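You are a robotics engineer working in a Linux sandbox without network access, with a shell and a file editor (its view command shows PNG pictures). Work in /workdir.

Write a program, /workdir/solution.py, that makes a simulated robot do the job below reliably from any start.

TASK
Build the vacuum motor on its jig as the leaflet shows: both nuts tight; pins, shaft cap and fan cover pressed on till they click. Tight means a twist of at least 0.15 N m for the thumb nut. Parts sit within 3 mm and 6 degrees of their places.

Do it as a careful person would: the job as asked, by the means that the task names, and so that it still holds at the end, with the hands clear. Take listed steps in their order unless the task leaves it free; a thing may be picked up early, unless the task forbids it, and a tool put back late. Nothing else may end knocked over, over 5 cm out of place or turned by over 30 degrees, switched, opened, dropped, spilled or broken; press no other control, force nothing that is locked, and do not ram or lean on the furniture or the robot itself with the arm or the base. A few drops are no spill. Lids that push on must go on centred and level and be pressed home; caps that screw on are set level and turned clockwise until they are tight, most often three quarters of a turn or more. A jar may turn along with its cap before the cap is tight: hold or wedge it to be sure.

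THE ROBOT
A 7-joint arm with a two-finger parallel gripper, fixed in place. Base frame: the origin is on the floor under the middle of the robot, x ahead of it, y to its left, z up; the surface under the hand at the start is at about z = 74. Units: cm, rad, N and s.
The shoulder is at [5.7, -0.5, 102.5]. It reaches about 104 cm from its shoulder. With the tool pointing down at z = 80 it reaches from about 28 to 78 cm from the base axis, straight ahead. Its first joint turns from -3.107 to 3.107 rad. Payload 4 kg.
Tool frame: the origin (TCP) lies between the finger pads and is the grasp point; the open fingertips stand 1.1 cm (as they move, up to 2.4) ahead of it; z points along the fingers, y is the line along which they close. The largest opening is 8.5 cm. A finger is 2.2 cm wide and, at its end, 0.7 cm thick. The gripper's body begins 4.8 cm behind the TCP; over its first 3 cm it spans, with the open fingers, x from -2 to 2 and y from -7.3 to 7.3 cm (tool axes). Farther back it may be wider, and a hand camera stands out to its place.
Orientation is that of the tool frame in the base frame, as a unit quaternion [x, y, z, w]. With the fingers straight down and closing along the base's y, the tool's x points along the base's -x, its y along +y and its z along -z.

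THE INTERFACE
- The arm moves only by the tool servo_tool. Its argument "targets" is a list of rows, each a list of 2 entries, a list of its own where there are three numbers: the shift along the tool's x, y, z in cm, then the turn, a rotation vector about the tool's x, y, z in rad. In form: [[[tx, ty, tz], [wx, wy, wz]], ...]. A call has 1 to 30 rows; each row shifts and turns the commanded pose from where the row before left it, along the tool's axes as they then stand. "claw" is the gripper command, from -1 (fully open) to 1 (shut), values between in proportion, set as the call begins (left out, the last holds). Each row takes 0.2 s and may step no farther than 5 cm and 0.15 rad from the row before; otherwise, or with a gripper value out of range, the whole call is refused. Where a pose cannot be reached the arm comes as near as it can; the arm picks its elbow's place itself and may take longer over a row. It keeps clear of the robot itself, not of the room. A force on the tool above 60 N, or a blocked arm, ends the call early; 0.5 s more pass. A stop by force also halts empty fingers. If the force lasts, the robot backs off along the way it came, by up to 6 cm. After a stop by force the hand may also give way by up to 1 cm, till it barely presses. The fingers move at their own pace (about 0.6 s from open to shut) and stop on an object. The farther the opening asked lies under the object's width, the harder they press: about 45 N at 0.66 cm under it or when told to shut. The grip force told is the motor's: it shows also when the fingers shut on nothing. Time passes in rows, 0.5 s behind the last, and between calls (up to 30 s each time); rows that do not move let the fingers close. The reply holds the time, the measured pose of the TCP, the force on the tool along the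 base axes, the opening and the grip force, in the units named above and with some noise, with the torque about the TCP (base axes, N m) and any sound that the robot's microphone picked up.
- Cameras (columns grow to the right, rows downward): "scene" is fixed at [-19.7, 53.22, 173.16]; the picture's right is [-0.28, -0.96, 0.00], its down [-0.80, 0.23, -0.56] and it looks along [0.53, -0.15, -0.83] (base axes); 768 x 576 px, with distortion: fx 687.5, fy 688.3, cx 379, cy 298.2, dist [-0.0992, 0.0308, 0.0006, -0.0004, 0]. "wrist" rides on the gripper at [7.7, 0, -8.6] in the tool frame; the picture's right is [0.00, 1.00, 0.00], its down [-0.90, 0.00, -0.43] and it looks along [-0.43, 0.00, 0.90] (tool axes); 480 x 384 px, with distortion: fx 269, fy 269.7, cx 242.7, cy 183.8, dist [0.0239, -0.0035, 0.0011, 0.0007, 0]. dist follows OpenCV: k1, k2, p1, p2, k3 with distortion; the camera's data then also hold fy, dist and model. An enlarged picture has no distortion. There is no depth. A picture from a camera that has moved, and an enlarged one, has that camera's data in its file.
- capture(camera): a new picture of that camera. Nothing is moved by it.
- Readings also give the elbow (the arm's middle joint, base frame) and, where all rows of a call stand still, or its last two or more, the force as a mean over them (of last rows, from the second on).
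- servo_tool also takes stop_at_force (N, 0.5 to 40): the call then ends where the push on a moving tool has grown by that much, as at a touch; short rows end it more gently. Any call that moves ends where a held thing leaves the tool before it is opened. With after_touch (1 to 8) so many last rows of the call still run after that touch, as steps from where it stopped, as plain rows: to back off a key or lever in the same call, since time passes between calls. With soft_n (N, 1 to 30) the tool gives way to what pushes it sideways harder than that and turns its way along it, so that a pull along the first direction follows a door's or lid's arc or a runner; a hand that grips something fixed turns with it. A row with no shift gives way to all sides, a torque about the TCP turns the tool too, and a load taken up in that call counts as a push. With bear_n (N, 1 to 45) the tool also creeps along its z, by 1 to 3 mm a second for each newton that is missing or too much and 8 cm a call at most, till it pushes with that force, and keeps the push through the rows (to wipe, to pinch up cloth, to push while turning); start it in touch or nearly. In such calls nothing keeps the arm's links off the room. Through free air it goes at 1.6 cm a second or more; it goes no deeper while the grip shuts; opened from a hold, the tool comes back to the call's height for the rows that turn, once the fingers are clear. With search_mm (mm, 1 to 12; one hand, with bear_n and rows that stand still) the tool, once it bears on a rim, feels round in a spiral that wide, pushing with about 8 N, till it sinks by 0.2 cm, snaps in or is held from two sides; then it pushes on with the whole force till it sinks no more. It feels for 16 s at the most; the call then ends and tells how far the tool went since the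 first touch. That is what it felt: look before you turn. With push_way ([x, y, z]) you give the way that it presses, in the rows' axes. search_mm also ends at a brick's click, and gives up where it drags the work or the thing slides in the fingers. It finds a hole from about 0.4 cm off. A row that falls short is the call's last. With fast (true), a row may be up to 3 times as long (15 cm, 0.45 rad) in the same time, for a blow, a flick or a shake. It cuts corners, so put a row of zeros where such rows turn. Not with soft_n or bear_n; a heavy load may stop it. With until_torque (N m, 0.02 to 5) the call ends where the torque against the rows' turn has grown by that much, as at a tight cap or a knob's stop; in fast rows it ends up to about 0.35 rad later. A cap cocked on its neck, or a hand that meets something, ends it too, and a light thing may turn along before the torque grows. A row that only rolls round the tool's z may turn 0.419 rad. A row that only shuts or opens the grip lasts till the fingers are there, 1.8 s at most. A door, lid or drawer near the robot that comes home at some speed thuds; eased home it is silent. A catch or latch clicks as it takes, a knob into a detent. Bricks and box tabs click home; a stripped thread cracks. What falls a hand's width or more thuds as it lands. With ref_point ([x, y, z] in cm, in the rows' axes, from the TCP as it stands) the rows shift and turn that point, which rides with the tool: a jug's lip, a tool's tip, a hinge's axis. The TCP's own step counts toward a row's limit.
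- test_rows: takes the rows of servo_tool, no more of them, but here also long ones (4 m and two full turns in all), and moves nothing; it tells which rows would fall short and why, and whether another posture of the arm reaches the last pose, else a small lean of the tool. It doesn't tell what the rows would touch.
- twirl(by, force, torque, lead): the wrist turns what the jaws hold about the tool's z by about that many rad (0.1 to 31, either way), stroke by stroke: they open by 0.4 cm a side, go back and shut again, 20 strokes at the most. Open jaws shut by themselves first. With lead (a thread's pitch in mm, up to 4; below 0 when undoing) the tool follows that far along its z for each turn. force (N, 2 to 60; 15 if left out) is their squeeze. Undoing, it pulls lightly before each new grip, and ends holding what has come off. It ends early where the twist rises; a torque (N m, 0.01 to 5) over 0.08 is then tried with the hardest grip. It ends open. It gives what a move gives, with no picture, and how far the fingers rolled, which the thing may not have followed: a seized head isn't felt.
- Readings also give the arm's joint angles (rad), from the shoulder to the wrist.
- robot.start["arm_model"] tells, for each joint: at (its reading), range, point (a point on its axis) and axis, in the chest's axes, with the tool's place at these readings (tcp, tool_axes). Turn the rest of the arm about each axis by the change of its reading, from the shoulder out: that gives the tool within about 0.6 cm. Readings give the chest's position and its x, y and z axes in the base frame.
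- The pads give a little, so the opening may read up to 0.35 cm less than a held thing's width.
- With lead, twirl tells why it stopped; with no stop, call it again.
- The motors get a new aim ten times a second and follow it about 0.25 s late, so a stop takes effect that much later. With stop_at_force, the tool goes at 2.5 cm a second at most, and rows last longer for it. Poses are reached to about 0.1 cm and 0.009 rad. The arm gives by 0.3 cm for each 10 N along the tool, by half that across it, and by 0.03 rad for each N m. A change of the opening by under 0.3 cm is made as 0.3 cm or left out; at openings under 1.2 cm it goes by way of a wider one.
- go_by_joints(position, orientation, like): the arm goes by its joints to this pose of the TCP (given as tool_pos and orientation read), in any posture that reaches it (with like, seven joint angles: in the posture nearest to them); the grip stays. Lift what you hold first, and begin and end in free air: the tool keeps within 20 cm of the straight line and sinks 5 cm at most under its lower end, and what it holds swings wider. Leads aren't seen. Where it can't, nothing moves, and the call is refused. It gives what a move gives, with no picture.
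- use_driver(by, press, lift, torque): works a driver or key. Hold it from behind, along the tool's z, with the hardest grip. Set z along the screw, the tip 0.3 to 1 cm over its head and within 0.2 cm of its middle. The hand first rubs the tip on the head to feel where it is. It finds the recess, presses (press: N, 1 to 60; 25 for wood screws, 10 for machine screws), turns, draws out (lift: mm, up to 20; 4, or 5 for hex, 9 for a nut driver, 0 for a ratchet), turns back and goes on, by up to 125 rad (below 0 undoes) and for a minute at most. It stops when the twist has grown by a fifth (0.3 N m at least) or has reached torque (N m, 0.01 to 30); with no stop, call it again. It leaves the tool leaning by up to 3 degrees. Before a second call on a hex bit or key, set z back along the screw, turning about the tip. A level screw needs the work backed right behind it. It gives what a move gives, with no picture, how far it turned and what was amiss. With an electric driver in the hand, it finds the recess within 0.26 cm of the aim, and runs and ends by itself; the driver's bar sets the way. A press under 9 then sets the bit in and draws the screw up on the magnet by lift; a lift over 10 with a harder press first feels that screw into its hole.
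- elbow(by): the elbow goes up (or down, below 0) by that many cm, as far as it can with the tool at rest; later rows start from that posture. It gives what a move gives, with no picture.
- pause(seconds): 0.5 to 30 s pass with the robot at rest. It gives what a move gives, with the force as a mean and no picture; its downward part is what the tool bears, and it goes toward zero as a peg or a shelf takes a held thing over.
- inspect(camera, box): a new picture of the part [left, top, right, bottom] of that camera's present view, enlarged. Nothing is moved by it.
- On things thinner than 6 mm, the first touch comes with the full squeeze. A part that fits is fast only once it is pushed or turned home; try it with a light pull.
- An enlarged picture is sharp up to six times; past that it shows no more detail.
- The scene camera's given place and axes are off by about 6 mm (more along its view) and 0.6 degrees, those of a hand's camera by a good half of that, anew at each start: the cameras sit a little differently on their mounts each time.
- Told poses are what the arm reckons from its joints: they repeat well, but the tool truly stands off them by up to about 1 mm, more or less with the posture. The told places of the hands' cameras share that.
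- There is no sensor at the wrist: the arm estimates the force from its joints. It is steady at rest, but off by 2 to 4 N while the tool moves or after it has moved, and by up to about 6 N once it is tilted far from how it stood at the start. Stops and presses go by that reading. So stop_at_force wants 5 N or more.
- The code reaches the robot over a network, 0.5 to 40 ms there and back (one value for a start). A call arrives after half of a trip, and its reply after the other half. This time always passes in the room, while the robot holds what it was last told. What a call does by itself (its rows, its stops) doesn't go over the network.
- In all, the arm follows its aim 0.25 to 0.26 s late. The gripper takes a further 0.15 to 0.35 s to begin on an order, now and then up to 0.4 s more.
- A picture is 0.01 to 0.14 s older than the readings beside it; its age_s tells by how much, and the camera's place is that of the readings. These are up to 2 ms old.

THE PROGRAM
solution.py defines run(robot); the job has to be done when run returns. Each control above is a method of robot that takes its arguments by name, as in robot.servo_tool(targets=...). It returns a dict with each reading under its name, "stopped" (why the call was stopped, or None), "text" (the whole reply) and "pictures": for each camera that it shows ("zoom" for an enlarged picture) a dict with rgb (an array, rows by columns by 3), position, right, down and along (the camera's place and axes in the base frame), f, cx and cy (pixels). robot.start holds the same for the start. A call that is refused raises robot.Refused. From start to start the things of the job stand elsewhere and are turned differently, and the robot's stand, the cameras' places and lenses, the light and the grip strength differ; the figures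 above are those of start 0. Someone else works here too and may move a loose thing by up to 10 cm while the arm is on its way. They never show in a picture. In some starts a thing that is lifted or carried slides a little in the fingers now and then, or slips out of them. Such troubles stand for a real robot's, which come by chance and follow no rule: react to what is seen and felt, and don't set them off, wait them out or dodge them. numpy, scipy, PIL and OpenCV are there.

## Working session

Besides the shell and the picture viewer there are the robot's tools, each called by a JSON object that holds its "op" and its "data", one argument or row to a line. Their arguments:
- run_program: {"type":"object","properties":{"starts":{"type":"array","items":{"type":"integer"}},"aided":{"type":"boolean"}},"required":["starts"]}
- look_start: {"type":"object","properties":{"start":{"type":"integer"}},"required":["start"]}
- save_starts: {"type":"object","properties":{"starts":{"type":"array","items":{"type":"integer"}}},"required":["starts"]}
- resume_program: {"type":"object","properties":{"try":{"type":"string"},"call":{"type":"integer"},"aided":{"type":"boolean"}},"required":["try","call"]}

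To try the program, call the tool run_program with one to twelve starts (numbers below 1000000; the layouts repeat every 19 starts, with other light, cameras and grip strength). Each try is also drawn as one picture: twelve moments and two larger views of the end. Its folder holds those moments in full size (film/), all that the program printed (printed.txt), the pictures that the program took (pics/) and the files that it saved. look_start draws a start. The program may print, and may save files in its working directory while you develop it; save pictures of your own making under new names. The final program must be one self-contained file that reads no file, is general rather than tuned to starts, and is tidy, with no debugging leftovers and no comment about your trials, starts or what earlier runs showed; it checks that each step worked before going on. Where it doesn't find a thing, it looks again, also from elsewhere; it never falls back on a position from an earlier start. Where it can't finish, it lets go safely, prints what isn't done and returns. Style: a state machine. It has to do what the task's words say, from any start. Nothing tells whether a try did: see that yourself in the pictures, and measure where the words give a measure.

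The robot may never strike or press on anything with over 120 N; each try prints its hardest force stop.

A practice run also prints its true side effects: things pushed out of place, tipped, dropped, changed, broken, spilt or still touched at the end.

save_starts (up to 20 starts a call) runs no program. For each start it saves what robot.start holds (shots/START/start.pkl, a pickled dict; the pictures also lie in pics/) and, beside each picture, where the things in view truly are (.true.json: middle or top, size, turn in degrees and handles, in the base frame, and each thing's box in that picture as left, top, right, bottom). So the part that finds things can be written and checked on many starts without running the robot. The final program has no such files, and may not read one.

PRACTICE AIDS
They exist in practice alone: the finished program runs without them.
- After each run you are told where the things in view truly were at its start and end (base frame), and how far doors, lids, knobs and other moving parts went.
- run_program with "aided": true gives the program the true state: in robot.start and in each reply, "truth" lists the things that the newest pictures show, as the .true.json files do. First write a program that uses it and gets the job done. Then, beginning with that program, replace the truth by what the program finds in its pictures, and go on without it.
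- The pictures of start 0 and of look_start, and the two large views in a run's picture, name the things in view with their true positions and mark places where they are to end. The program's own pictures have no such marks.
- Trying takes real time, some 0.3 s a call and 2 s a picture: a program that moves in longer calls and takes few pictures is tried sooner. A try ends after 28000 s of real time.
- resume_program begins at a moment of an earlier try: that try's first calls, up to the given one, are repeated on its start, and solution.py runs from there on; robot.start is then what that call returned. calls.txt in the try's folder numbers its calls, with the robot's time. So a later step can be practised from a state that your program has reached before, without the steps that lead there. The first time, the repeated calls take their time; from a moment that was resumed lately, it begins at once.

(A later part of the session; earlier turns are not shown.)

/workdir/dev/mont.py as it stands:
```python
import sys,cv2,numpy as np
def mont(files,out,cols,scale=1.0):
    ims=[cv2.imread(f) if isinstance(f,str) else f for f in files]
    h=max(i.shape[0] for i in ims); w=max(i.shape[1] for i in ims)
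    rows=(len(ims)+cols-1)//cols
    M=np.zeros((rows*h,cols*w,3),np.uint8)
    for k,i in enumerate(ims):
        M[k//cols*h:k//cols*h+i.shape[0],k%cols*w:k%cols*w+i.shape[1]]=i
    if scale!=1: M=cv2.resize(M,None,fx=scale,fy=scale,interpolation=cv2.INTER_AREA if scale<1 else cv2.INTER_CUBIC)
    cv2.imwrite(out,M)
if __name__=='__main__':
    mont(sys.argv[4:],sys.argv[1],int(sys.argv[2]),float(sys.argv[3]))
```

View /tmp/v/f.png

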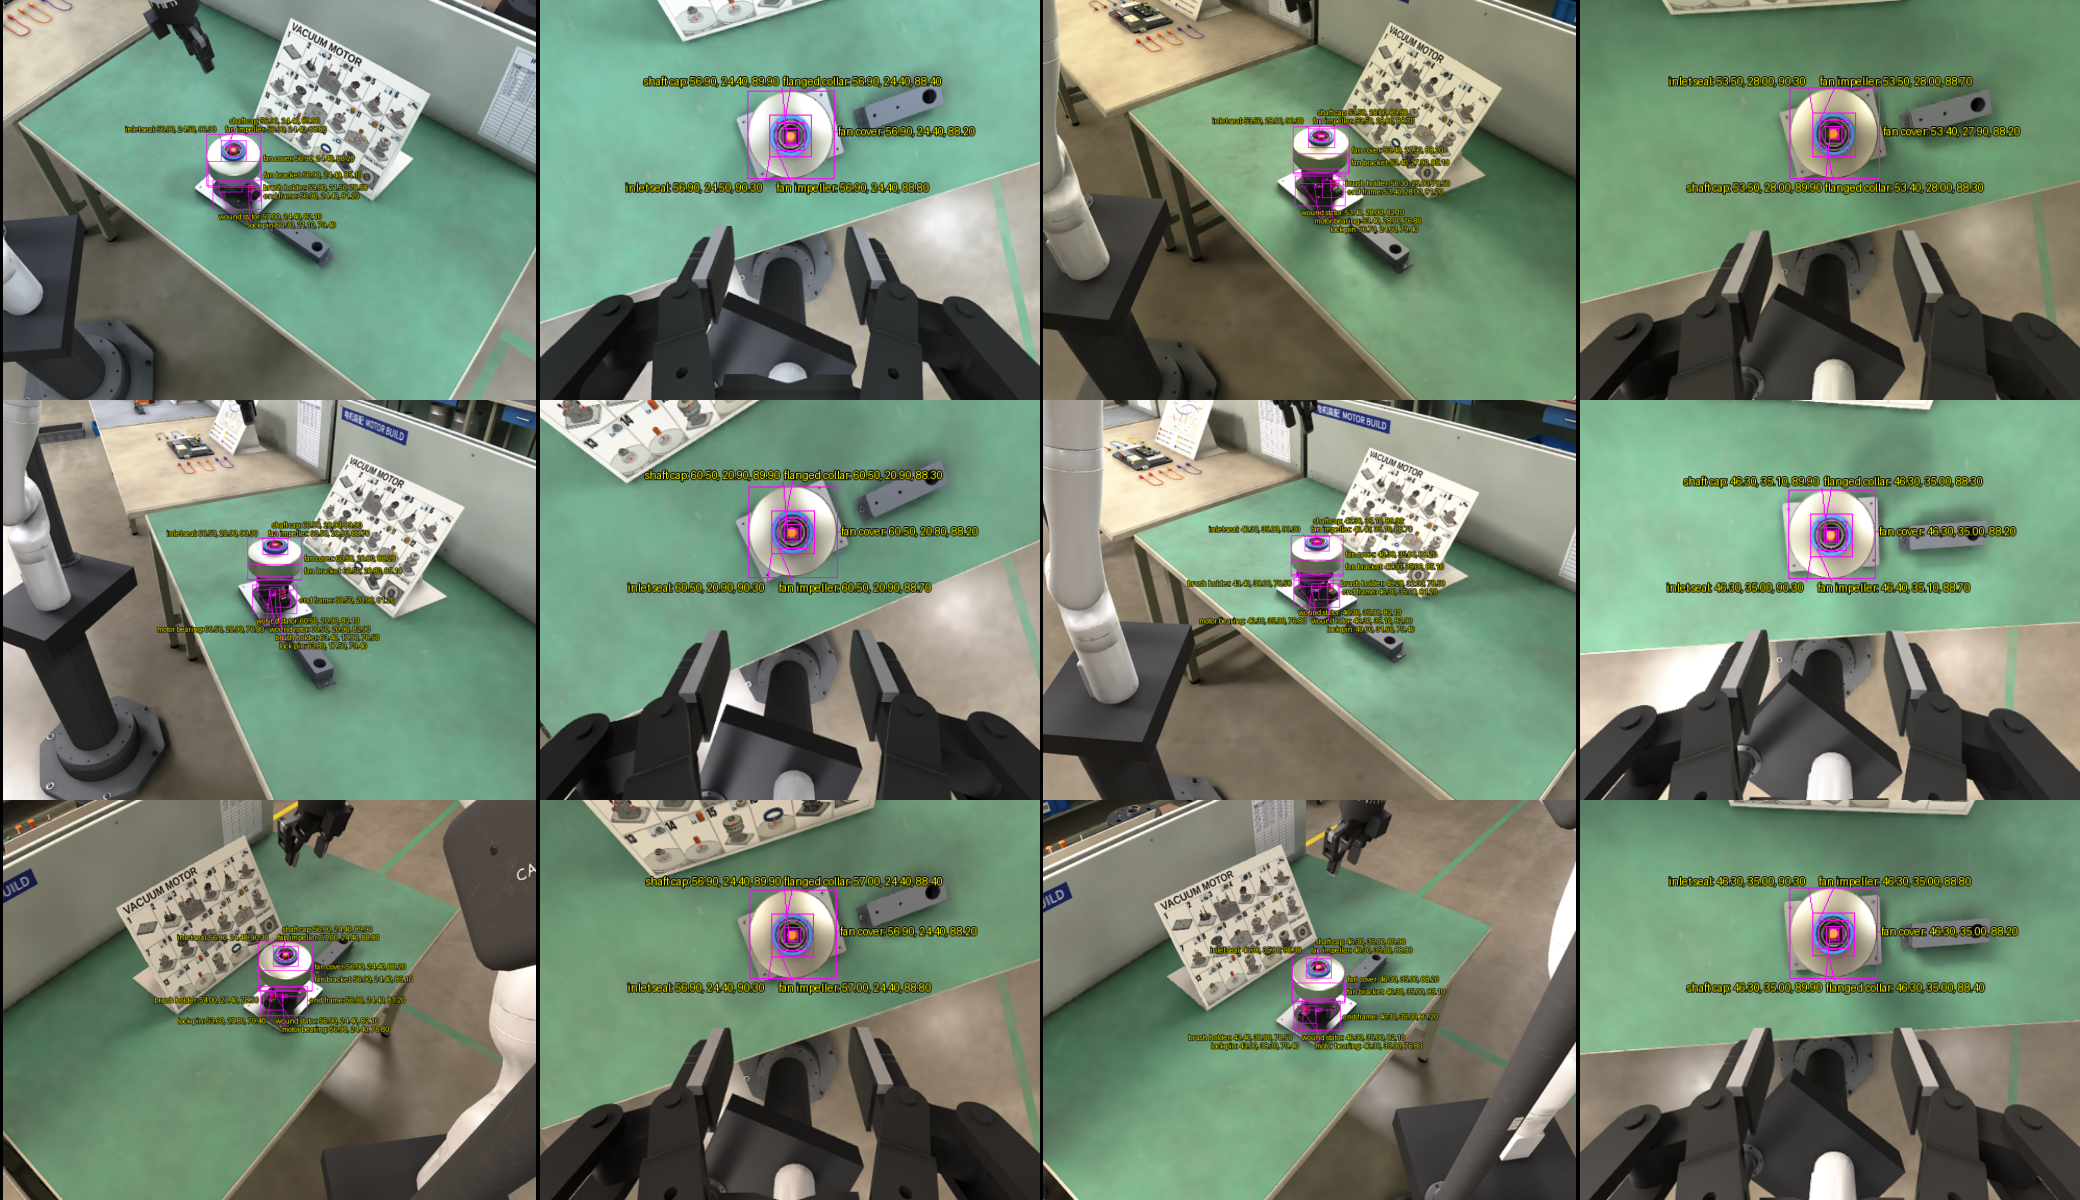

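{"op": "run_program", "data": {
  "starts": [172,173,174,175,176]
}}

```text
start 172: the program ran to its end; ended at 1896 s after 841 calls; force stops 1, the hardest at 60 N; side effects: none; picture: runs/068_start172/film.png
truly, at the start (base frame, cm): end frame middle [28.3, 40.0, 79.8], turned -49.0 degrees; wound stator middle [13.6, 50.6, 76.3], turned -73.0 degrees; wound rotor middle [56.9, 5.0, 76.0], turned 34.0 degrees; fan bracket middle [24.2, 69.9, 75.5], turned 68.0 degrees; shaft spacer middle [76.8, 3.4, 74.5], turned -178.0 degrees; fan impeller middle [47.4, 51.4, 75.0], turned 56.0 degrees; flanged collar middle [36.2, 31.6, 74.5], turned -143.0 degrees; inlet seal middle [59.9, 36.0, 74.5], turned -165.0 degrees; motor bearing middle [35.7, 24.6, 74.4], turned -170.0 degrees; brush holder middle [42.3, 27.4, 74.7], turned -48.0 degrees; motor bearing middle [44.7, 19.5, 74.4], turned 39.0 degrees; brush holder middle [50.4, 16.5, 74.7], turned -133.0 degrees; shaft cap middle [70.2, 1.2, 74.7], turned -169.0 degrees; fan cover middle [81.3, 13.5, 76.7], turned -45.0 degrees; lock pin middle [90.5, 17.6, 74.6], turned 90.0 degrees; lock pin middle [73.3, 9.3, 74.6], turned -144.0 degrees
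truly, at the end (base frame, cm): end frame middle [49.8, 31.5, 81.2], turned 135.0 degrees; wound stator middle [49.9, 31.5, 82.1], turned -45.0 degrees; fan bracket middle [49.9, 31.5, 85.1], turned -45.0 degrees; fan impeller middle [49.9, 31.5, 88.7], turned 41.0 degrees; flanged collar middle [49.9, 31.5, 88.3], turned -176.0 degrees; inlet seal middle [49.9, 31.5, 90.3], turned 165.0 degrees; brush holder middle [52.8, 28.5, 78.5], turned -45.0 degrees; shaft cap middle [49.9, 31.5, 89.9], turned -91.0 degrees; fan cover middle [49.9, 31.5, 88.2], turned -30.0 degrees; lock pin middle [53.2, 28.2, 79.4], turned -136.0 degrees
end frame: done
lower bearing: done
stator: done
rotor: done
first brush holder: the brush holder doesn't show under the fingers
first brush holder: done
second brush holder: done
first lock pin: done
second lock pin: done
fan bracket: done
upper bearing: done
first thumb nut: done
second thumb nut: done
spacer: done
impeller: done
collar: done
shaft cap: done
fan cover: done
inlet seal: done
The motor is built.

start 173: the program ran to its end; ended at 1860 s after 826 calls; force stops 0; side effects: none; picture: runs/068_start173/film.png
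truly, at the start (base frame, cm): end frame middle [38.2, 25.4, 79.8], turned 121.0 degrees; wound stator middle [23.1, 38.2, 76.3], turned 134.0 degrees; wound rotor middle [73.0, -10.8, 76.0], turned 175.0 degrees; fan bracket middle [44.0, 57.2, 75.5], turned -154.0 degrees; shaft spacer middle [61.6, -3.8, 74.5], turned 125.0 degrees; fan impeller middle [49.8, 38.0, 75.0], turned -168.0 degrees; flanged collar middle [69.7, 1.3, 74.5], turned 13.0 degrees; inlet seal middle [74.2, 21.6, 74.5], turned -61.0 degrees; motor bearing middle [48.0, 16.0, 74.4], turned 5.0 degrees; brush holder middle [54.5, 6.9, 74.7], turned -153.0 degrees; motor bearing middle [79.4, 12.5, 74.4], turned -53.0 degrees; brush holder middle [66.2, 27.3, 74.7], turned 140.0 degrees; shaft cap middle [59.7, 11.6, 74.7], turned 128.0 degrees; fan cover middle [93.3, 7.1, 76.7], turned 93.0 degrees; lock pin middle [58.8, -6.6, 74.6], turned 169.0 degrees; lock pin middle [68.9, 5.5, 74.6], turned -55.0 degrees
truly, at the end (base frame, cm): end frame middle [56.9, 24.4, 81.2], turned -45.0 degrees; wound stator middle [56.9, 24.4, 82.1], turned 135.0 degrees; fan bracket middle [56.9, 24.4, 85.1], turned 135.0 degrees; fan impeller middle [56.9, 24.4, 88.8], turned 177.0 degrees; flanged collar middle [56.9, 24.3, 88.4], turned 32.0 degrees; inlet seal middle [56.9, 24.4, 90.3], turned -14.0 degrees; motor bearing middle [56.9, 24.4, 76.8], turned 6.0 degrees; brush holder middle [59.9, 21.4, 78.5], turned -45.0 degrees; shaft cap middle [56.9, 24.4, 89.9], turned -60.0 degrees; fan cover middle [56.9, 24.4, 88.2], turned 122.0 degrees; lock pin middle [60.2, 21.1, 79.4], turned 105.0 degrees
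end frame: the lock pin doesn't show under the fingers
end frame: done
lower bearing: done
stator: done
rotor: done
first brush holder: done
second brush holder: done
first lock pin: done
second lock pin: done
fan bracket: done
upper bearing: done
first thumb nut: done
second thumb nut: done
spacer: done
impeller: done
collar: done
shaft cap: done
fan cover: done
inlet seal: done
The motor is built.

start 174: the program ran to its end; ended at 1916 s after 881 calls; force stops 0; side effects: none; picture: runs/068_start174/film.png
truly, at the start (base frame, cm): end frame middle [41.1, 36.7, 79.8], turned 160.0 degrees; wound stator middle [30.7, 46.4, 76.3], turned -60.0 degrees; wound rotor middle [75.8, 37.0, 76.0], turned 43.0 degrees; fan bracket middle [38.5, 61.1, 75.5], turned 77.0 degrees; shaft spacer middle [66.1, 20.6, 74.5], turned 78.0 degrees; fan impeller middle [54.4, 49.4, 75.0], turned 136.0 degrees; flanged collar middle [68.4, 5.0, 74.5], turned -15.0 degrees; inlet seal middle [68.6, 41.4, 74.5], turned 4.0 degrees; motor bearing middle [59.1, 23.6, 74.4], turned -151.0 degrees; brush holder middle [47.4, 25.9, 74.7], turned -58.0 degrees; motor bearing middle [86.3, 20.1, 74.4], turned 60.0 degrees; brush holder middle [54.9, 19.5, 74.7], turned -50.0 degrees; shaft cap middle [72.3, 8.4, 74.7], turned -54.0 degrees; fan cover middle [101.8, 21.9, 76.7], turned 7.0 degrees; lock pin middle [59.2, 38.1, 76.0], turned -162.0 degrees; lock pin middle [79.8, 27.0, 74.6], turned 43.0 degrees
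truly, at the end (base frame, cm): end frame middle [60.5, 35.0, 81.2], turned 136.0 degrees; wound stator middle [60.5, 35.0, 82.1], turned -44.0 degrees; fan bracket middle [60.5, 35.0, 85.1], turned 136.0 degrees; fan impeller middle [60.5, 35.0, 88.7], turned 120.0 degrees; flanged collar middle [60.5, 35.1, 88.3], turned 0.0 degrees; inlet seal middle [60.5, 35.1, 90.3], turned 35.0 degrees; motor bearing middle [60.5, 35.1, 76.8], turned 74.0 degrees; brush holder middle [63.4, 32.1, 78.5], turned -44.0 degrees; shaft cap middle [60.5, 35.1, 89.9], turned -74.0 degrees; fan cover middle [60.5, 35.0, 88.2], turned -67.0 degrees; lock pin middle [63.8, 31.7, 79.4], turned 60.0 degrees
end frame: the lock pin doesn't show under the fingers
end frame: done
lower bearing: done
stator: done
rotor: done
first brush holder: done
second brush holder: done
first lock pin: done
second lock pin: done
fan bracket: done
upper bearing: done
first thumb nut: done
second thumb nut: done
spacer: done
impeller: done
collar: done
shaft cap: done
fan cover: the fan cover left the fingers
fan cover: done
inlet seal: done
The motor is built.

start 175: the program ran to its end; ended at 616 s after 323 calls; force stops 0; side effects: none; picture: runs/068_start175/film.png
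truly, at the start (base frame, cm): end frame middle [38.2, 24.1, 79.8], turned 42.0 degrees; wound stator middle [27.8, 36.6, 76.3], turned -23.0 degrees; wound rotor middle [82.3, -6.7, 76.0], turned -74.0 degrees; fan bracket middle [37.6, 55.9, 75.5], turned -96.0 degrees; shaft spacer middle [48.0, 12.3, 74.5], turned -172.0 degrees; fan impeller middle [49.7, 41.7, 75.0], turned -11.0 degrees; flanged collar middle [81.1, 8.8, 74.5], turned 94.0 degrees; inlet seal middle [66.4, 31.6, 74.5], turned 65.0 degrees; motor bearing middle [52.2, 15.4, 74.4], turned -6.0 degrees; brush holder middle [48.0, 19.9, 74.7], turned 45.0 degrees; motor bearing middle [71.3, 0.1, 74.4], turned -139.0 degrees; brush holder middle [68.9, 18.9, 74.7], turned -22.0 degrees; shaft cap middle [63.6, 2.6, 74.7], turned -165.0 degrees; fan cover middle [97.6, 19.8, 76.7], turned 71.0 degrees; lock pin middle [65.8, -1.3, 74.6], turned -62.0 degrees; lock pin middle [54.2, 40.0, 75.6], turned -12.0 degrees
truly, at the end (base frame, cm): end frame middle [57.0, 24.4, 81.2], turned -45.0 degrees; wound stator middle [57.0, 24.5, 82.1], turned -44.0 degrees; wound rotor middle [57.0, 24.5, 82.9], turned 74.0 degrees; fan bracket middle [37.6, 55.9, 75.5], turned -96.0 degrees; shaft spacer middle [48.0, 12.3, 74.5], turned -172.0 degrees; fan impeller middle [49.7, 41.7, 75.0], turned -11.0 degrees; flanged collar middle [81.1, 8.8, 74.5], turned 94.0 degrees; inlet seal middle [66.4, 31.6, 74.5], turned 65.0 degrees; brush holder middle [22.5, 51.1, 74.7], turned 74.0 degrees; motor bearing middle [71.3, 0.1, 74.4], turned -139.0 degrees; brush holder middle [63.8, 16.4, 75.9], turned -67.0 degrees; shaft cap middle [63.6, 2.6, 74.7], turned -165.0 degrees; fan cover middle [97.6, 19.8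, 76.7], turned 71.0 degrees; lock pin middle [65.8, -1.3, 74.6], turned -62.0 degrees; lock pin middle [54.2, 40.0, 75.6], turned -12.0 degrees; thumb nut middle [54.0, 6.7, 74.9], turned -25.0 degrees
end frame: the end frame left the fingers
end frame: done
lower bearing: done
stator: the stator doesn't show under the fingers
stator: done
rotor: done
first brush holder: the brush holder left the fingers
first brush holder: neither the brush holder shows nor what it was put on
Not done: first brush holder, second brush holder, first lock pin, second lock pin, fan bracket, upper bearing, first thumb nut, second thumb nut, spacer, impeller, collar, shaft cap, fan cover, inlet seal

start 176: the program ran to its end; ended at 1898 s after 857 calls; force stops 0; side effects: none; picture: runs/068_start176/film.png
truly, at the start (base frame, cm): end frame middle [40.3, 43.3, 79.8], turned -19.0 degrees; wound stator middle [44.9, 68.6, 76.3], turned -134.0 degrees; wound rotor middle [40.6, -5.2, 76.0], turned -63.0 degrees; fan bracket middle [70.9, 73.8, 75.5], turned 169.0 degrees; shaft spacer middle [67.9, 28.0, 74.5], turned -65.0 degrees; fan impeller middle [61.2, 54.5, 75.0], turned 4.0 degrees; flanged collar middle [41.0, 2.2, 74.5], turned 62.0 degrees; inlet seal middle [66.6, 21.4, 74.5], turned 177.0 degrees; motor bearing middle [71.6, -4.4, 74.4], turned 69.0 degrees; brush holder middle [34.2, 25.7, 74.7], turned 48.0 degrees; motor bearing middle [35.6, 12.0, 74.4], turned 85.0 degrees; brush holder middle [67.0, 37.6, 74.7], turned 55.0 degrees; shaft cap middle [60.9, 11.8, 74.7], turned 145.0 degrees; fan cover middle [55.0, -15.4, 76.7], turned 93.0 degrees; lock pin middle [53.4, 35.7, 76.0], turned 57.0 degrees; lock pin middle [37.6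, 32.0, 74.6], turned -56.0 degrees
truly, at the end (base frame, cm): end frame middle [52.5, 32.0, 81.2], turned 90.0 degrees; wound stator middle [52.6, 32.0, 82.1], turned 90.0 degrees; wound rotor middle [52.6, 32.0, 82.9], turned 60.0 degrees; fan bracket middle [52.6, 32.0, 85.1], turned 89.0 degrees; fan impeller middle [52.6, 32.0, 88.7], turned -12.0 degrees; flanged collar middle [52.6, 32.0, 88.3], turned 78.0 degrees; inlet seal middle [52.6, 32.0, 90.3], turned -170.0 degrees; motor bearing middle [52.6, 32.0, 76.8], turned -53.0 degrees; brush holder middle [52.5, 36.2, 78.5], turned 89.0 degrees; shaft cap middle [52.6, 32.0, 89.9], turned -57.0 degrees; fan cover middle [52.6, 32.0, 88.2], turned 138.0 degrees; lock pin middle [52.6, 36.7, 79.4], turned -150.0 degrees
end frame: done
lower bearing: done
stator: done
rotor: done
first brush holder: done
second brush holder: done
first lock pin: done
second lock pin: done
fan bracket: done
upper bearing: done
first thumb nut: done
second thumb nut: done
spacer: done
impeller: done
collar: done
shaft cap: done
fan cover: done
inlet seal: done
The motor is built.
```

```bash
cd /workdir; cmp solution.py dev/final_067.py && echo same; wc solution.py; ls runs | tail -15; cat runs/068_start175/printed.txt | tail -40
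```

```text
same
  2519  15835 130650 solution.py
066_start163
066_start164
066_start165
066_start166
067_start165
067_start167
067_start168
067_start169
067_start170
067_start171
068_start172
068_start173
068_start174
068_start175
068_start176
end frame: the end frame left the fingers
end frame: done
lower bearing: done
stator: the stator doesn't show under the fingers
stator: done
rotor: done
first brush holder: the brush holder left the fingers
first brush holder: neither the brush holder shows nor what it was put on
Not done: first brush holder, second brush holder, first lock pin, second lock pin, fan bracket, upper bearing, first thumb nut, second thumb nut, spacer, impeller, collar, shaft cap, fan cover, inlet seal
```

View /workdir/runs/068_start175/film.png

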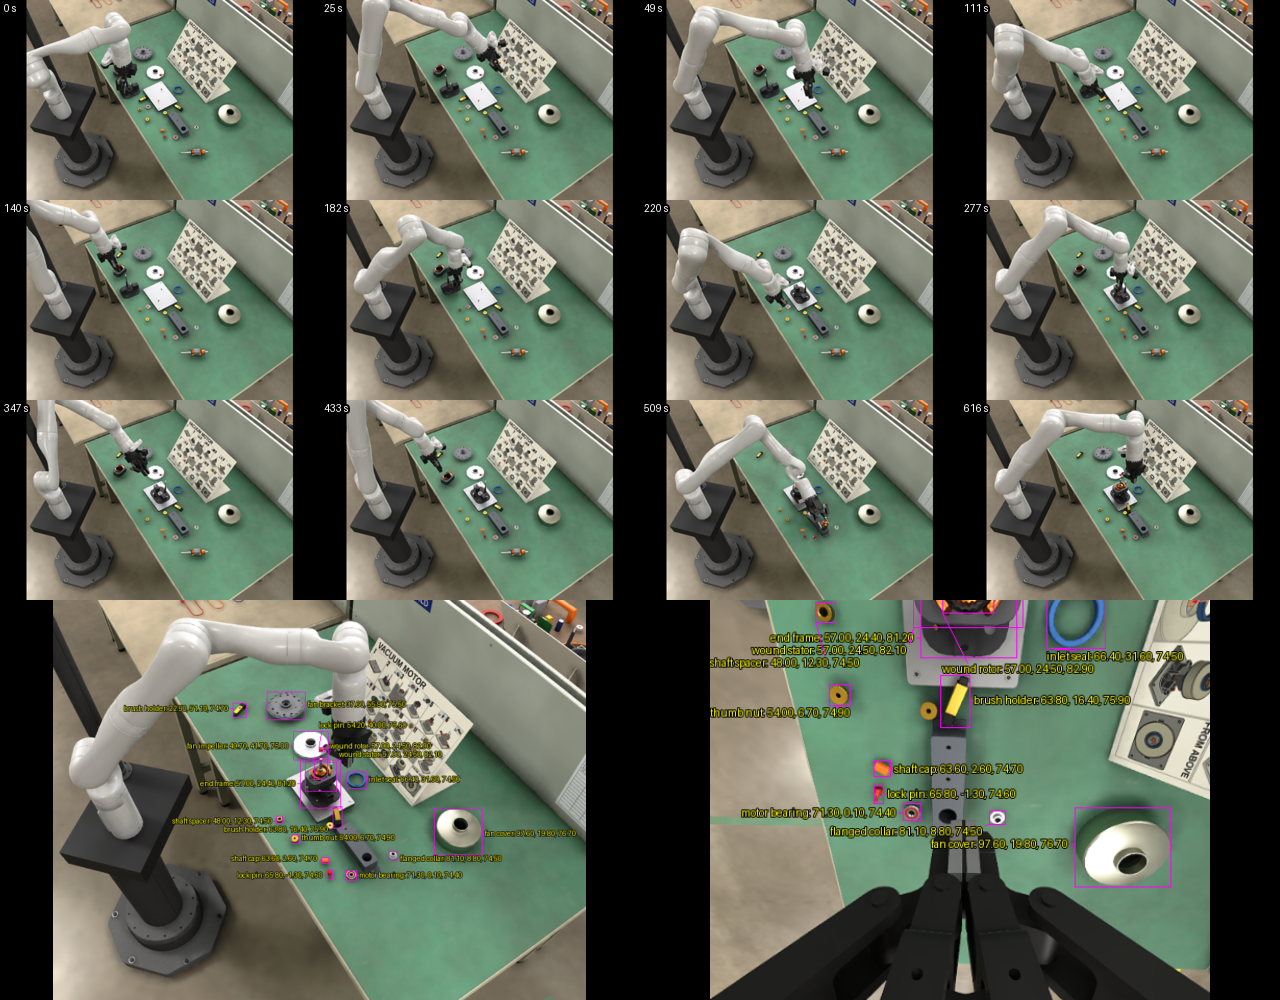

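```bash
cd /workdir; tail -25 runs/068_start175/calls.txt; ls runs/068_start175/pics | tail -12; grep -n "neither the" -B45 -A12 solution.py
```

```text
298 581.4 s go_by_joints
299 582.7 s servo_tool
300 582.7 s inspect
301 584.0 s servo_tool
302 586.2 s servo_tool
303 586.2 s inspect
304 588.0 s servo_tool
305 589.5 s servo_tool
306 590.7 s servo_tool
307 590.7 s inspect
308 591.8 s servo_tool
309 593.8 s servo_tool
310 594.5 s servo_tool
311 595.7 s servo_tool
312 599.3 s servo_tool
313 599.3 s inspect
314 602.5 s servo_tool
315 602.5 s inspect
316 606.7 s go_by_joints
317 608.8 s go_by_joints
318 608.8 s inspect
319 611.3 s servo_tool
320 611.4 s inspect
321 615.2 s servo_tool
322 616.3 s servo_tool
343_zoom.json
343_zoom.png
347_zoom.json
347_zoom.png
354_zoom.json
354_zoom.png
356_zoom.json
356_zoom.png
359_zoom.json
359_zoom.png
361_zoom.json
361_zoom.png
2020-            pushed = pushed + way
2021-        arm.creep(0.6 * Z - pushed, 0.5)
2022-        if thing.kind is not BEARING:
2023-            arm.open_to(opening + 0.6)
2024-        arm.rise(3.0 + over)
2025-        return seated or arm.clicks > heard, heights[-1]
2026-
2027-    def look_round(self, thing, earlier):
2028-        """Pictures of the thing from two sides, other sides than those of the earlier pictures."""
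2029-        outlooks, pictures = self.bench.outlooks(thing), []
2030-        sides = [unit(picture.eye[:3, 3] - thing.middle) for picture in earlier]
2031-        fresh = [look for look in outlooks if all(angle_between(look[1], side) > 0.3 for side in sides)] or outlooks
2032-        pairs = [(a[0] + b[0] - 1.5 * min(angle_between(a[1], b[1]), 0.75), a[2], b[2])
2033-                 for a, b in product(fresh, fresh)]
2034-        for tool in sorted(min(pairs, key=lambda pair: pair[0])[1:], key=lambda tool: apart(tool, self.arm.pose)):
2035-            self.bench.travel(tool)
2036-            pictures.append(self.arm.picture_of(thing, max(4.5 - thing.kind.radius, 1.0)))
2037-        return pictures
2038-
2039-    def measure(self, thing, goal, target, pictures):
2040-        """The pose of a part that is somewhere on its way into the goal, and how well the pictures bear it out."""
2041-        others = self.bench.things(but=thing)
2042-        guesses = [Thing(thing.kind, goal @ pose(target.way * height))
2043-                   for height in np.linspace(0, target.entry, 2 + int(target.entry))]
2044-        fits = [coloured_fit(guess, pictures, IN_PLACE, others) for guess in guesses]
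2045-        if max(borne for _, borne in fits) < 0.5:
2046-            fits += [coloured_fit(Thing(thing.kind, fit(guess, pictures, ASKEW, others)[0]), pictures, IN_PLACE, others)
2047-                     for guess in guesses]
2048-        return max(fits, key=lambda pair: pair[1] * (offsets(pair[0], goal, target.way)[0] > -0.5))
2049-
2050-    def examine(self, thing, goal, target, base):
2051-        """Looks at a part that was put on base from two sides, and from two more unless it is plainly in line with
2052-        its goal. Gives the motion that brings base in line with the pictures, and the part's pose in them; None for
2053-        that where it doesn't show near its goal."""
2054-        pictures = []
2055-        for _ in range(2):
2056-            pictures += self.look_round(thing, pictures)
2057-            motion = self.sight(base, pictures)
2058-            shown = [self.line_up(picture, base, motion) for picture in pictures if target.step]
2059-            place, borne = self.measure(thing, motion @ goal, target, pictures)
2060-            height, aside, tilt = offsets(place, motion @ goal, target.way)
2061-            low_enough = height < 0.25 or (target.step and target.step.finish)
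2062-            if borne > MADE_OUT and low_enough and aside < 0.3 and tilt < 0.09:
2063-                break
2064-        if borne <= SEEN and max(shown, default=1.0) < FAINT:
2065:            raise Ruined(f"neither the {thing.kind.name} shows nor what it was put on")
2066-        return motion, place if borne > SEEN else None
2067-
2068-
2069-# ---------------------------------------------------------------- the leaflet's steps
2070-
2071-class Step:
2072-    """One part to build in. place is its pose on the end frame; entry, caught, release and way are those of its Target.
2073-
2074-    finish: what makes it fast: "press", "click" (pressed till it clicks) or "screw".
2075-    """
2076-
2077-    def __init__(self, name, kind, place, entry, caught, release=0.0, way=Z, finish=None):
```

```bash
cd /workdir; cat dev/pp.py; grep -n "Ruined" solution.py
```

```text
"""pp.py RUN_DIR FIRST LAST [cols scale]: montage of the pictures taken by these calls"""
import sys,glob,cv2,json,numpy as np
from mont import mont
d='/workdir/runs/'+sys.argv[1]; a,b=int(sys.argv[2]),int(sys.argv[3])
calls=[int(l.split()[0]) for l in open(d+'/calls.txt') if l.split() and l.split()[-1]=='inspect']
pics=sorted(glob.glob(d+'/pics/*_zoom.png'),key=lambda f:int(f.split('/')[-1].split('_')[0])); print(len(calls),len(pics))
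ims=[]
for c,f in zip(calls,pics):
    if a<=c<=b:
        im=cv2.resize(cv2.imread(f),(480,384)); j=json.load(open(f[:-3]+'json')); print(c,np.round(j['position'],1))
        cv2.putText(im,str(c),(5,25),0,.9,(0,255,255),2); ims.append(im)
mont(ims,'/tmp/v/f.png',int(sys.argv[4]) if len(sys.argv)>4 else 4,float(sys.argv[5]) if len(sys.argv)>5 else .6)
1743:class Ruined(Trouble):
2065:            raise Ruined(f"neither the {thing.kind.name} shows nor what it was put on")
2462:        if self.setbacks >= MOST_SETBACKS or isinstance(self.trouble, Ruined):
```

```bash
cd /workdir/dev; mkdir -p /tmp/v; ./py pp.py 068_start175 280 322 4 0.7; sed -n 1735,1900p ../solution.py
```

```text
98 98
283 [ 63.6  28.3 108.8]
284 [ 63.6  28.3 108.8]
293 [ 61.6  18.2 108.6]
295 [ 44.7  27.8 106.5]
300 [68.8 19.  97.2]
303 [78.4 14.9 89.2]
307 [78.4 14.9 85.2]
313 [ 67.9  22.5 100.1]
315 [58.2  8.1 98.3]
318 [65.4  6.4 98.4]
320 [ 59.4  21.7 100.2]
SLID = np.array([0.5, 0.05, 0.5, 0.03, 0.25, 0.12])
PRESS_FACES = {BEARING: (0.8, 1.3), PIN: (2.59, 0.0), CAP: (2.0, 0.0), COVER: (4.3, 4.9), SEAL: (0.95, 4.8)}
LOOKALIKES = {BRACKET: turns_of(0.0, np.pi / 6)[1:6], CAP: [shift(z=2.0) @ INVERTED],
              PIN: [shift(z=4.09) @ INVERTED]}
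HARDEST_PRESS, LIGHT_PULL = 52.0, 7.0
NUT_LEAD, NUT_TORQUE, NUT_WAIST = 0.8, 0.25, 1.2


class Ruined(Trouble):
    """The work is no longer on its jig."""


def shows(thing, borne, least=SEEN):
    """Whether pictures that bear out that share of its edges show the part; the rotor's grey flanks have little
    contrast with the mat, so less will do for it."""
    return borne > least * (0.7 if thing.kind is ROTOR else 1.0)


class Worker:
    """Looks at, takes, puts in and fastens one part."""

    def __init__(self, arm, bench):
        self.arm, self.bench = arm, bench
        self.grip = self.tracing = self.pressed_across = None

    def locate(self, thing):
        """Looks at a loose part from close by, and from another side too unless it plainly lies as it was thought to;
        tells whether it is there."""
        bench, pictures, tumbled = self.bench, [], thing in self.bench.tumbled
        outlooks = sorted(bench.outlooks(thing), key=lambda look: look[0] + 1.5 * angle_between(look[1], Z))
        aside = [look for look in outlooks if angle_between(look[1], outlooks[0][1]) > 0.5]
        for _, _, tool in outlooks[:1] + aside[:1]:
            bench.travel(tool)
            pictures.append(self.arm.picture_of(thing, 3.0 if tumbled or pictures else 1.5))
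            if not tumbled and shows(thing, self.recognise(thing, pictures[-1:]), PLAIN):
                return True
        return self.make_out(thing, pictures, MADE_OUT if tumbled else PLAIN)

    def recognise(self, thing, pictures):
        """Fits a part that lies as it was thought to, or as something that looks much like that. Gives how well the
        pictures bear it out."""
        others = self.bench.things(but=thing)
        place, borne = coloured_fit(thing, pictures, ON_TABLE, others)
        for change in LOOKALIKES.get(thing.kind, ()):
            other, better = coloured_fit(Thing(thing.kind, thing.pose @ change), pictures, ON_TABLE, others)
            place, borne = (other, better) if better > borne + 0.02 else (place, borne)
        if borne > SEEN:
            thing.pose = place
        return borne

    def make_out(self, thing, pictures, least):
        """Finds how a part lies that may have fallen or toppled; tells whether it is there. An unforeseen pose has
        to be borne out better than least."""
        bench, borne = self.bench, self.recognise(thing, pictures)
        place, better = hunt(thing.kind, pictures, thing.middle, 2.0, bench.things(but=thing), bench.floor)
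        if better > max(borne + 0.05, least):
            loose = Thing(thing.kind, place)
            flat = Thing(thing.kind, at_rest(loose, bench.floor))
            near = np.abs(flat.skin - loose.skin).max() < 0.35
            thing.pose = flat.pose if near and self.recognise(flat, pictures) > SEEN else place
        elif borne <= SEEN:
            return False
        bench.tumbled.discard(thing)
        return True

    def take(self, thing, grasp):
        arm, bench, name = self.arm, self.bench, thing.kind.name
        arm.open_to(grasp.opening)
        bench.travel(raised(thing.pose @ grasp.tool, 4.0))
        place, borne = fit(thing, [arm.picture_of(thing)], ON_TABLE * 0.4, bench.things())
        if shows(thing, borne):
            thing.pose = place
        elif not self.hidden(thing):
            raise Trouble(f"the {name} doesn't show under the fingers")
        goal = thing.pose @ grasp.tool
        if arm.move(shift(z=1.5) @ goal, within=0.5, stop_at_force=15) or arm.move(goal, 0.15, 0.5, stop_at_force=12):
            raise Trouble(f"the fingers met something on their way to the {name}")
        arm.open_to(0.0)
        aside = (inverse(arm.pose) @ thing.pose @ grasp.tool)[1, 3]
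        thing.pose, self.grip = pose(-aside * arm.pose[:3, 1]) @ thing.pose, grasp.grip
        if -0.38 < arm.opening - grasp.grip.width < 0.28 + 0.1 * grasp.grip.width:
            arm.held, arm.held_width = thing, grasp.grip.width
            if self.trace(thing) or (self.hidden(thing) and self.draw_out(thing)):
                return
        arm.open_to(grasp.opening)
        raise Trouble(f"the fingers did not get the {name}")

    def hidden(self, thing):
        """Whether other things hide much of the part from the hand's camera."""
        eye = (self.arm.pose @ self.arm.mount)[:3, 3]
        return in_sight(thinned(thing.skin, 40), eye, self.bench.things(but=thing)).mean() < 0.6

    def draw_out(self, thing):
        """Lifts what the fingers hold out of hiding; tells whether it is the part, and else takes it back down."""
        arm, start = self.arm, self.arm.aim
        if self.resists():
            return False
        for _ in range(4):
            arm.rise(3.0)
            if not self.hidden(thing) and self.trace(thing):
                return True
        arm.move(start, within=0.5, pace=1.0, stop_at_force=8)
        return False

    def resists(self):
        """Pulls lightly on the held part; tells whether it is fast, so that lifting it would lift the work."""
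        return self.arm.feel(Z * 1.0, LIGHT_PULL, 0.1)

    def lift(self):
        """Lifts the held part clear of what it lay on or stood in."""
        thing, others = self.arm.held, self.bench.things(but=self.arm.held)
        clear = (z for z in (3, 5, 8, 11, 14)
                 if gap_between(Thing(thing.kind, shift(z=z) @ thing.pose), others, 1) > 0.3)
        self.arm.rise(next(clear, 3))

    def glance(self, thing):
        """A picture of the part in the fingers, the other things, the pads' pose, and that pose turned to the ray
        from the camera, along which the picture tells least."""
        picture, pads = self.arm.picture_of(thing, 1.2), self.arm.pose @ shift(z=tip_of(self.grip.width) - 0.6)
        ray = carry(inverse(pads), picture.eye[:3, 3])
        return picture, self.bench.things(but=thing), pads, pads @ spin(Y, np.arctan2(-ray[0], -ray[2]))

    def trace(self, thing):
        """Measures how the fingers have taken the part, and keeps how it looks there; tells whether it shows."""
        picture, others, _, along_ray = self.glance(thing)
        place, borne = fit(thing, [picture], ON_TABLE / 2, others)
        if borne > max(fit(thing, [picture], JUST_TAKEN, others, along_ray)[1] + 0.15, 0.5):
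            thing.pose = place
        thing.pose, borne = fit(thing, [picture], JUST_TAKEN + self.grip.play, others, along_ray)
        self.tracing = traced(thing, picture, others) if shows(thing, borne) else None
        return self.tracing is not None

    def look_in_hand(self, thing):
        """Measures how the part sits in the fingers, going by how it looked when it was taken. Gives how well the
        picture bears that out, and whether the part has slid."""
        (picture, others, pads, along_ray), before = self.glance(thing), thing.pose
        near = fit(Thing(self.tracing, before), [picture], IN_HAND + self.grip.play, others, along_ray)
        far = fit(Thing(self.tracing, before), [picture], SLID + self.grip.play, others, pads)
        thing.pose, borne = far if far[1] > max(near[1] + 0.12, 0.45) else near
        change = step_of(inverse(pads) @ thing.pose @ inverse(before) @ pads)
        return borne, np.linalg.norm(change[:3]) > 0.3 or np.linalg.norm(change[3:]) > 0.1

    def sight(self, things, pictures):
        """The small motion that brings things which stand together in line with the pictures."""
        others = [other for other in self.bench.things() if other not in things]
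        motion, borne = fit(Thing(Assembly(things), np.eye(4)), pictures, ON_JIG, others)
        return motion if borne > SEEN else np.eye(4)

    def line_up(self, picture, things, motion):
        """Shifts the picture's camera till it has the things, moved by motion, just where they show: what is then
        measured in it holds against those, free of the camera's own error. Gives how well they show."""
        work, others = Thing(Assembly(things), motion), [other for other in self.bench.things() if other not in things]
        place, borne = fit(work, [picture], ACROSS_VIEW, others, pose(work.middle, picture.eye[:3, :3]))
        if borne > SEEN:
            picture.eye = motion @ inverse(place) @ picture.eye
        return borne

    def tool_for(self, target, goal, height):
        """The tool's pose that has the held part that far from its goal."""
        return goal @ pose(target.way * height) @ inverse(self.arm.held.pose) @ self.arm.pose

    def hover(self, target, goal):
        """The tool's pose that has the held part so far short of its goal that nothing hides it from the camera."""
        arm, others = self.arm, self.bench.things(but=self.arm.held)
        points = carry(inverse(arm.pose) @ arm.held.pose, self.tracing.edges[:, :3])
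        near, *farther = (self.tool_for(target, goal, target.entry + more) for more in (2, 4, 6, 8, 11))
```

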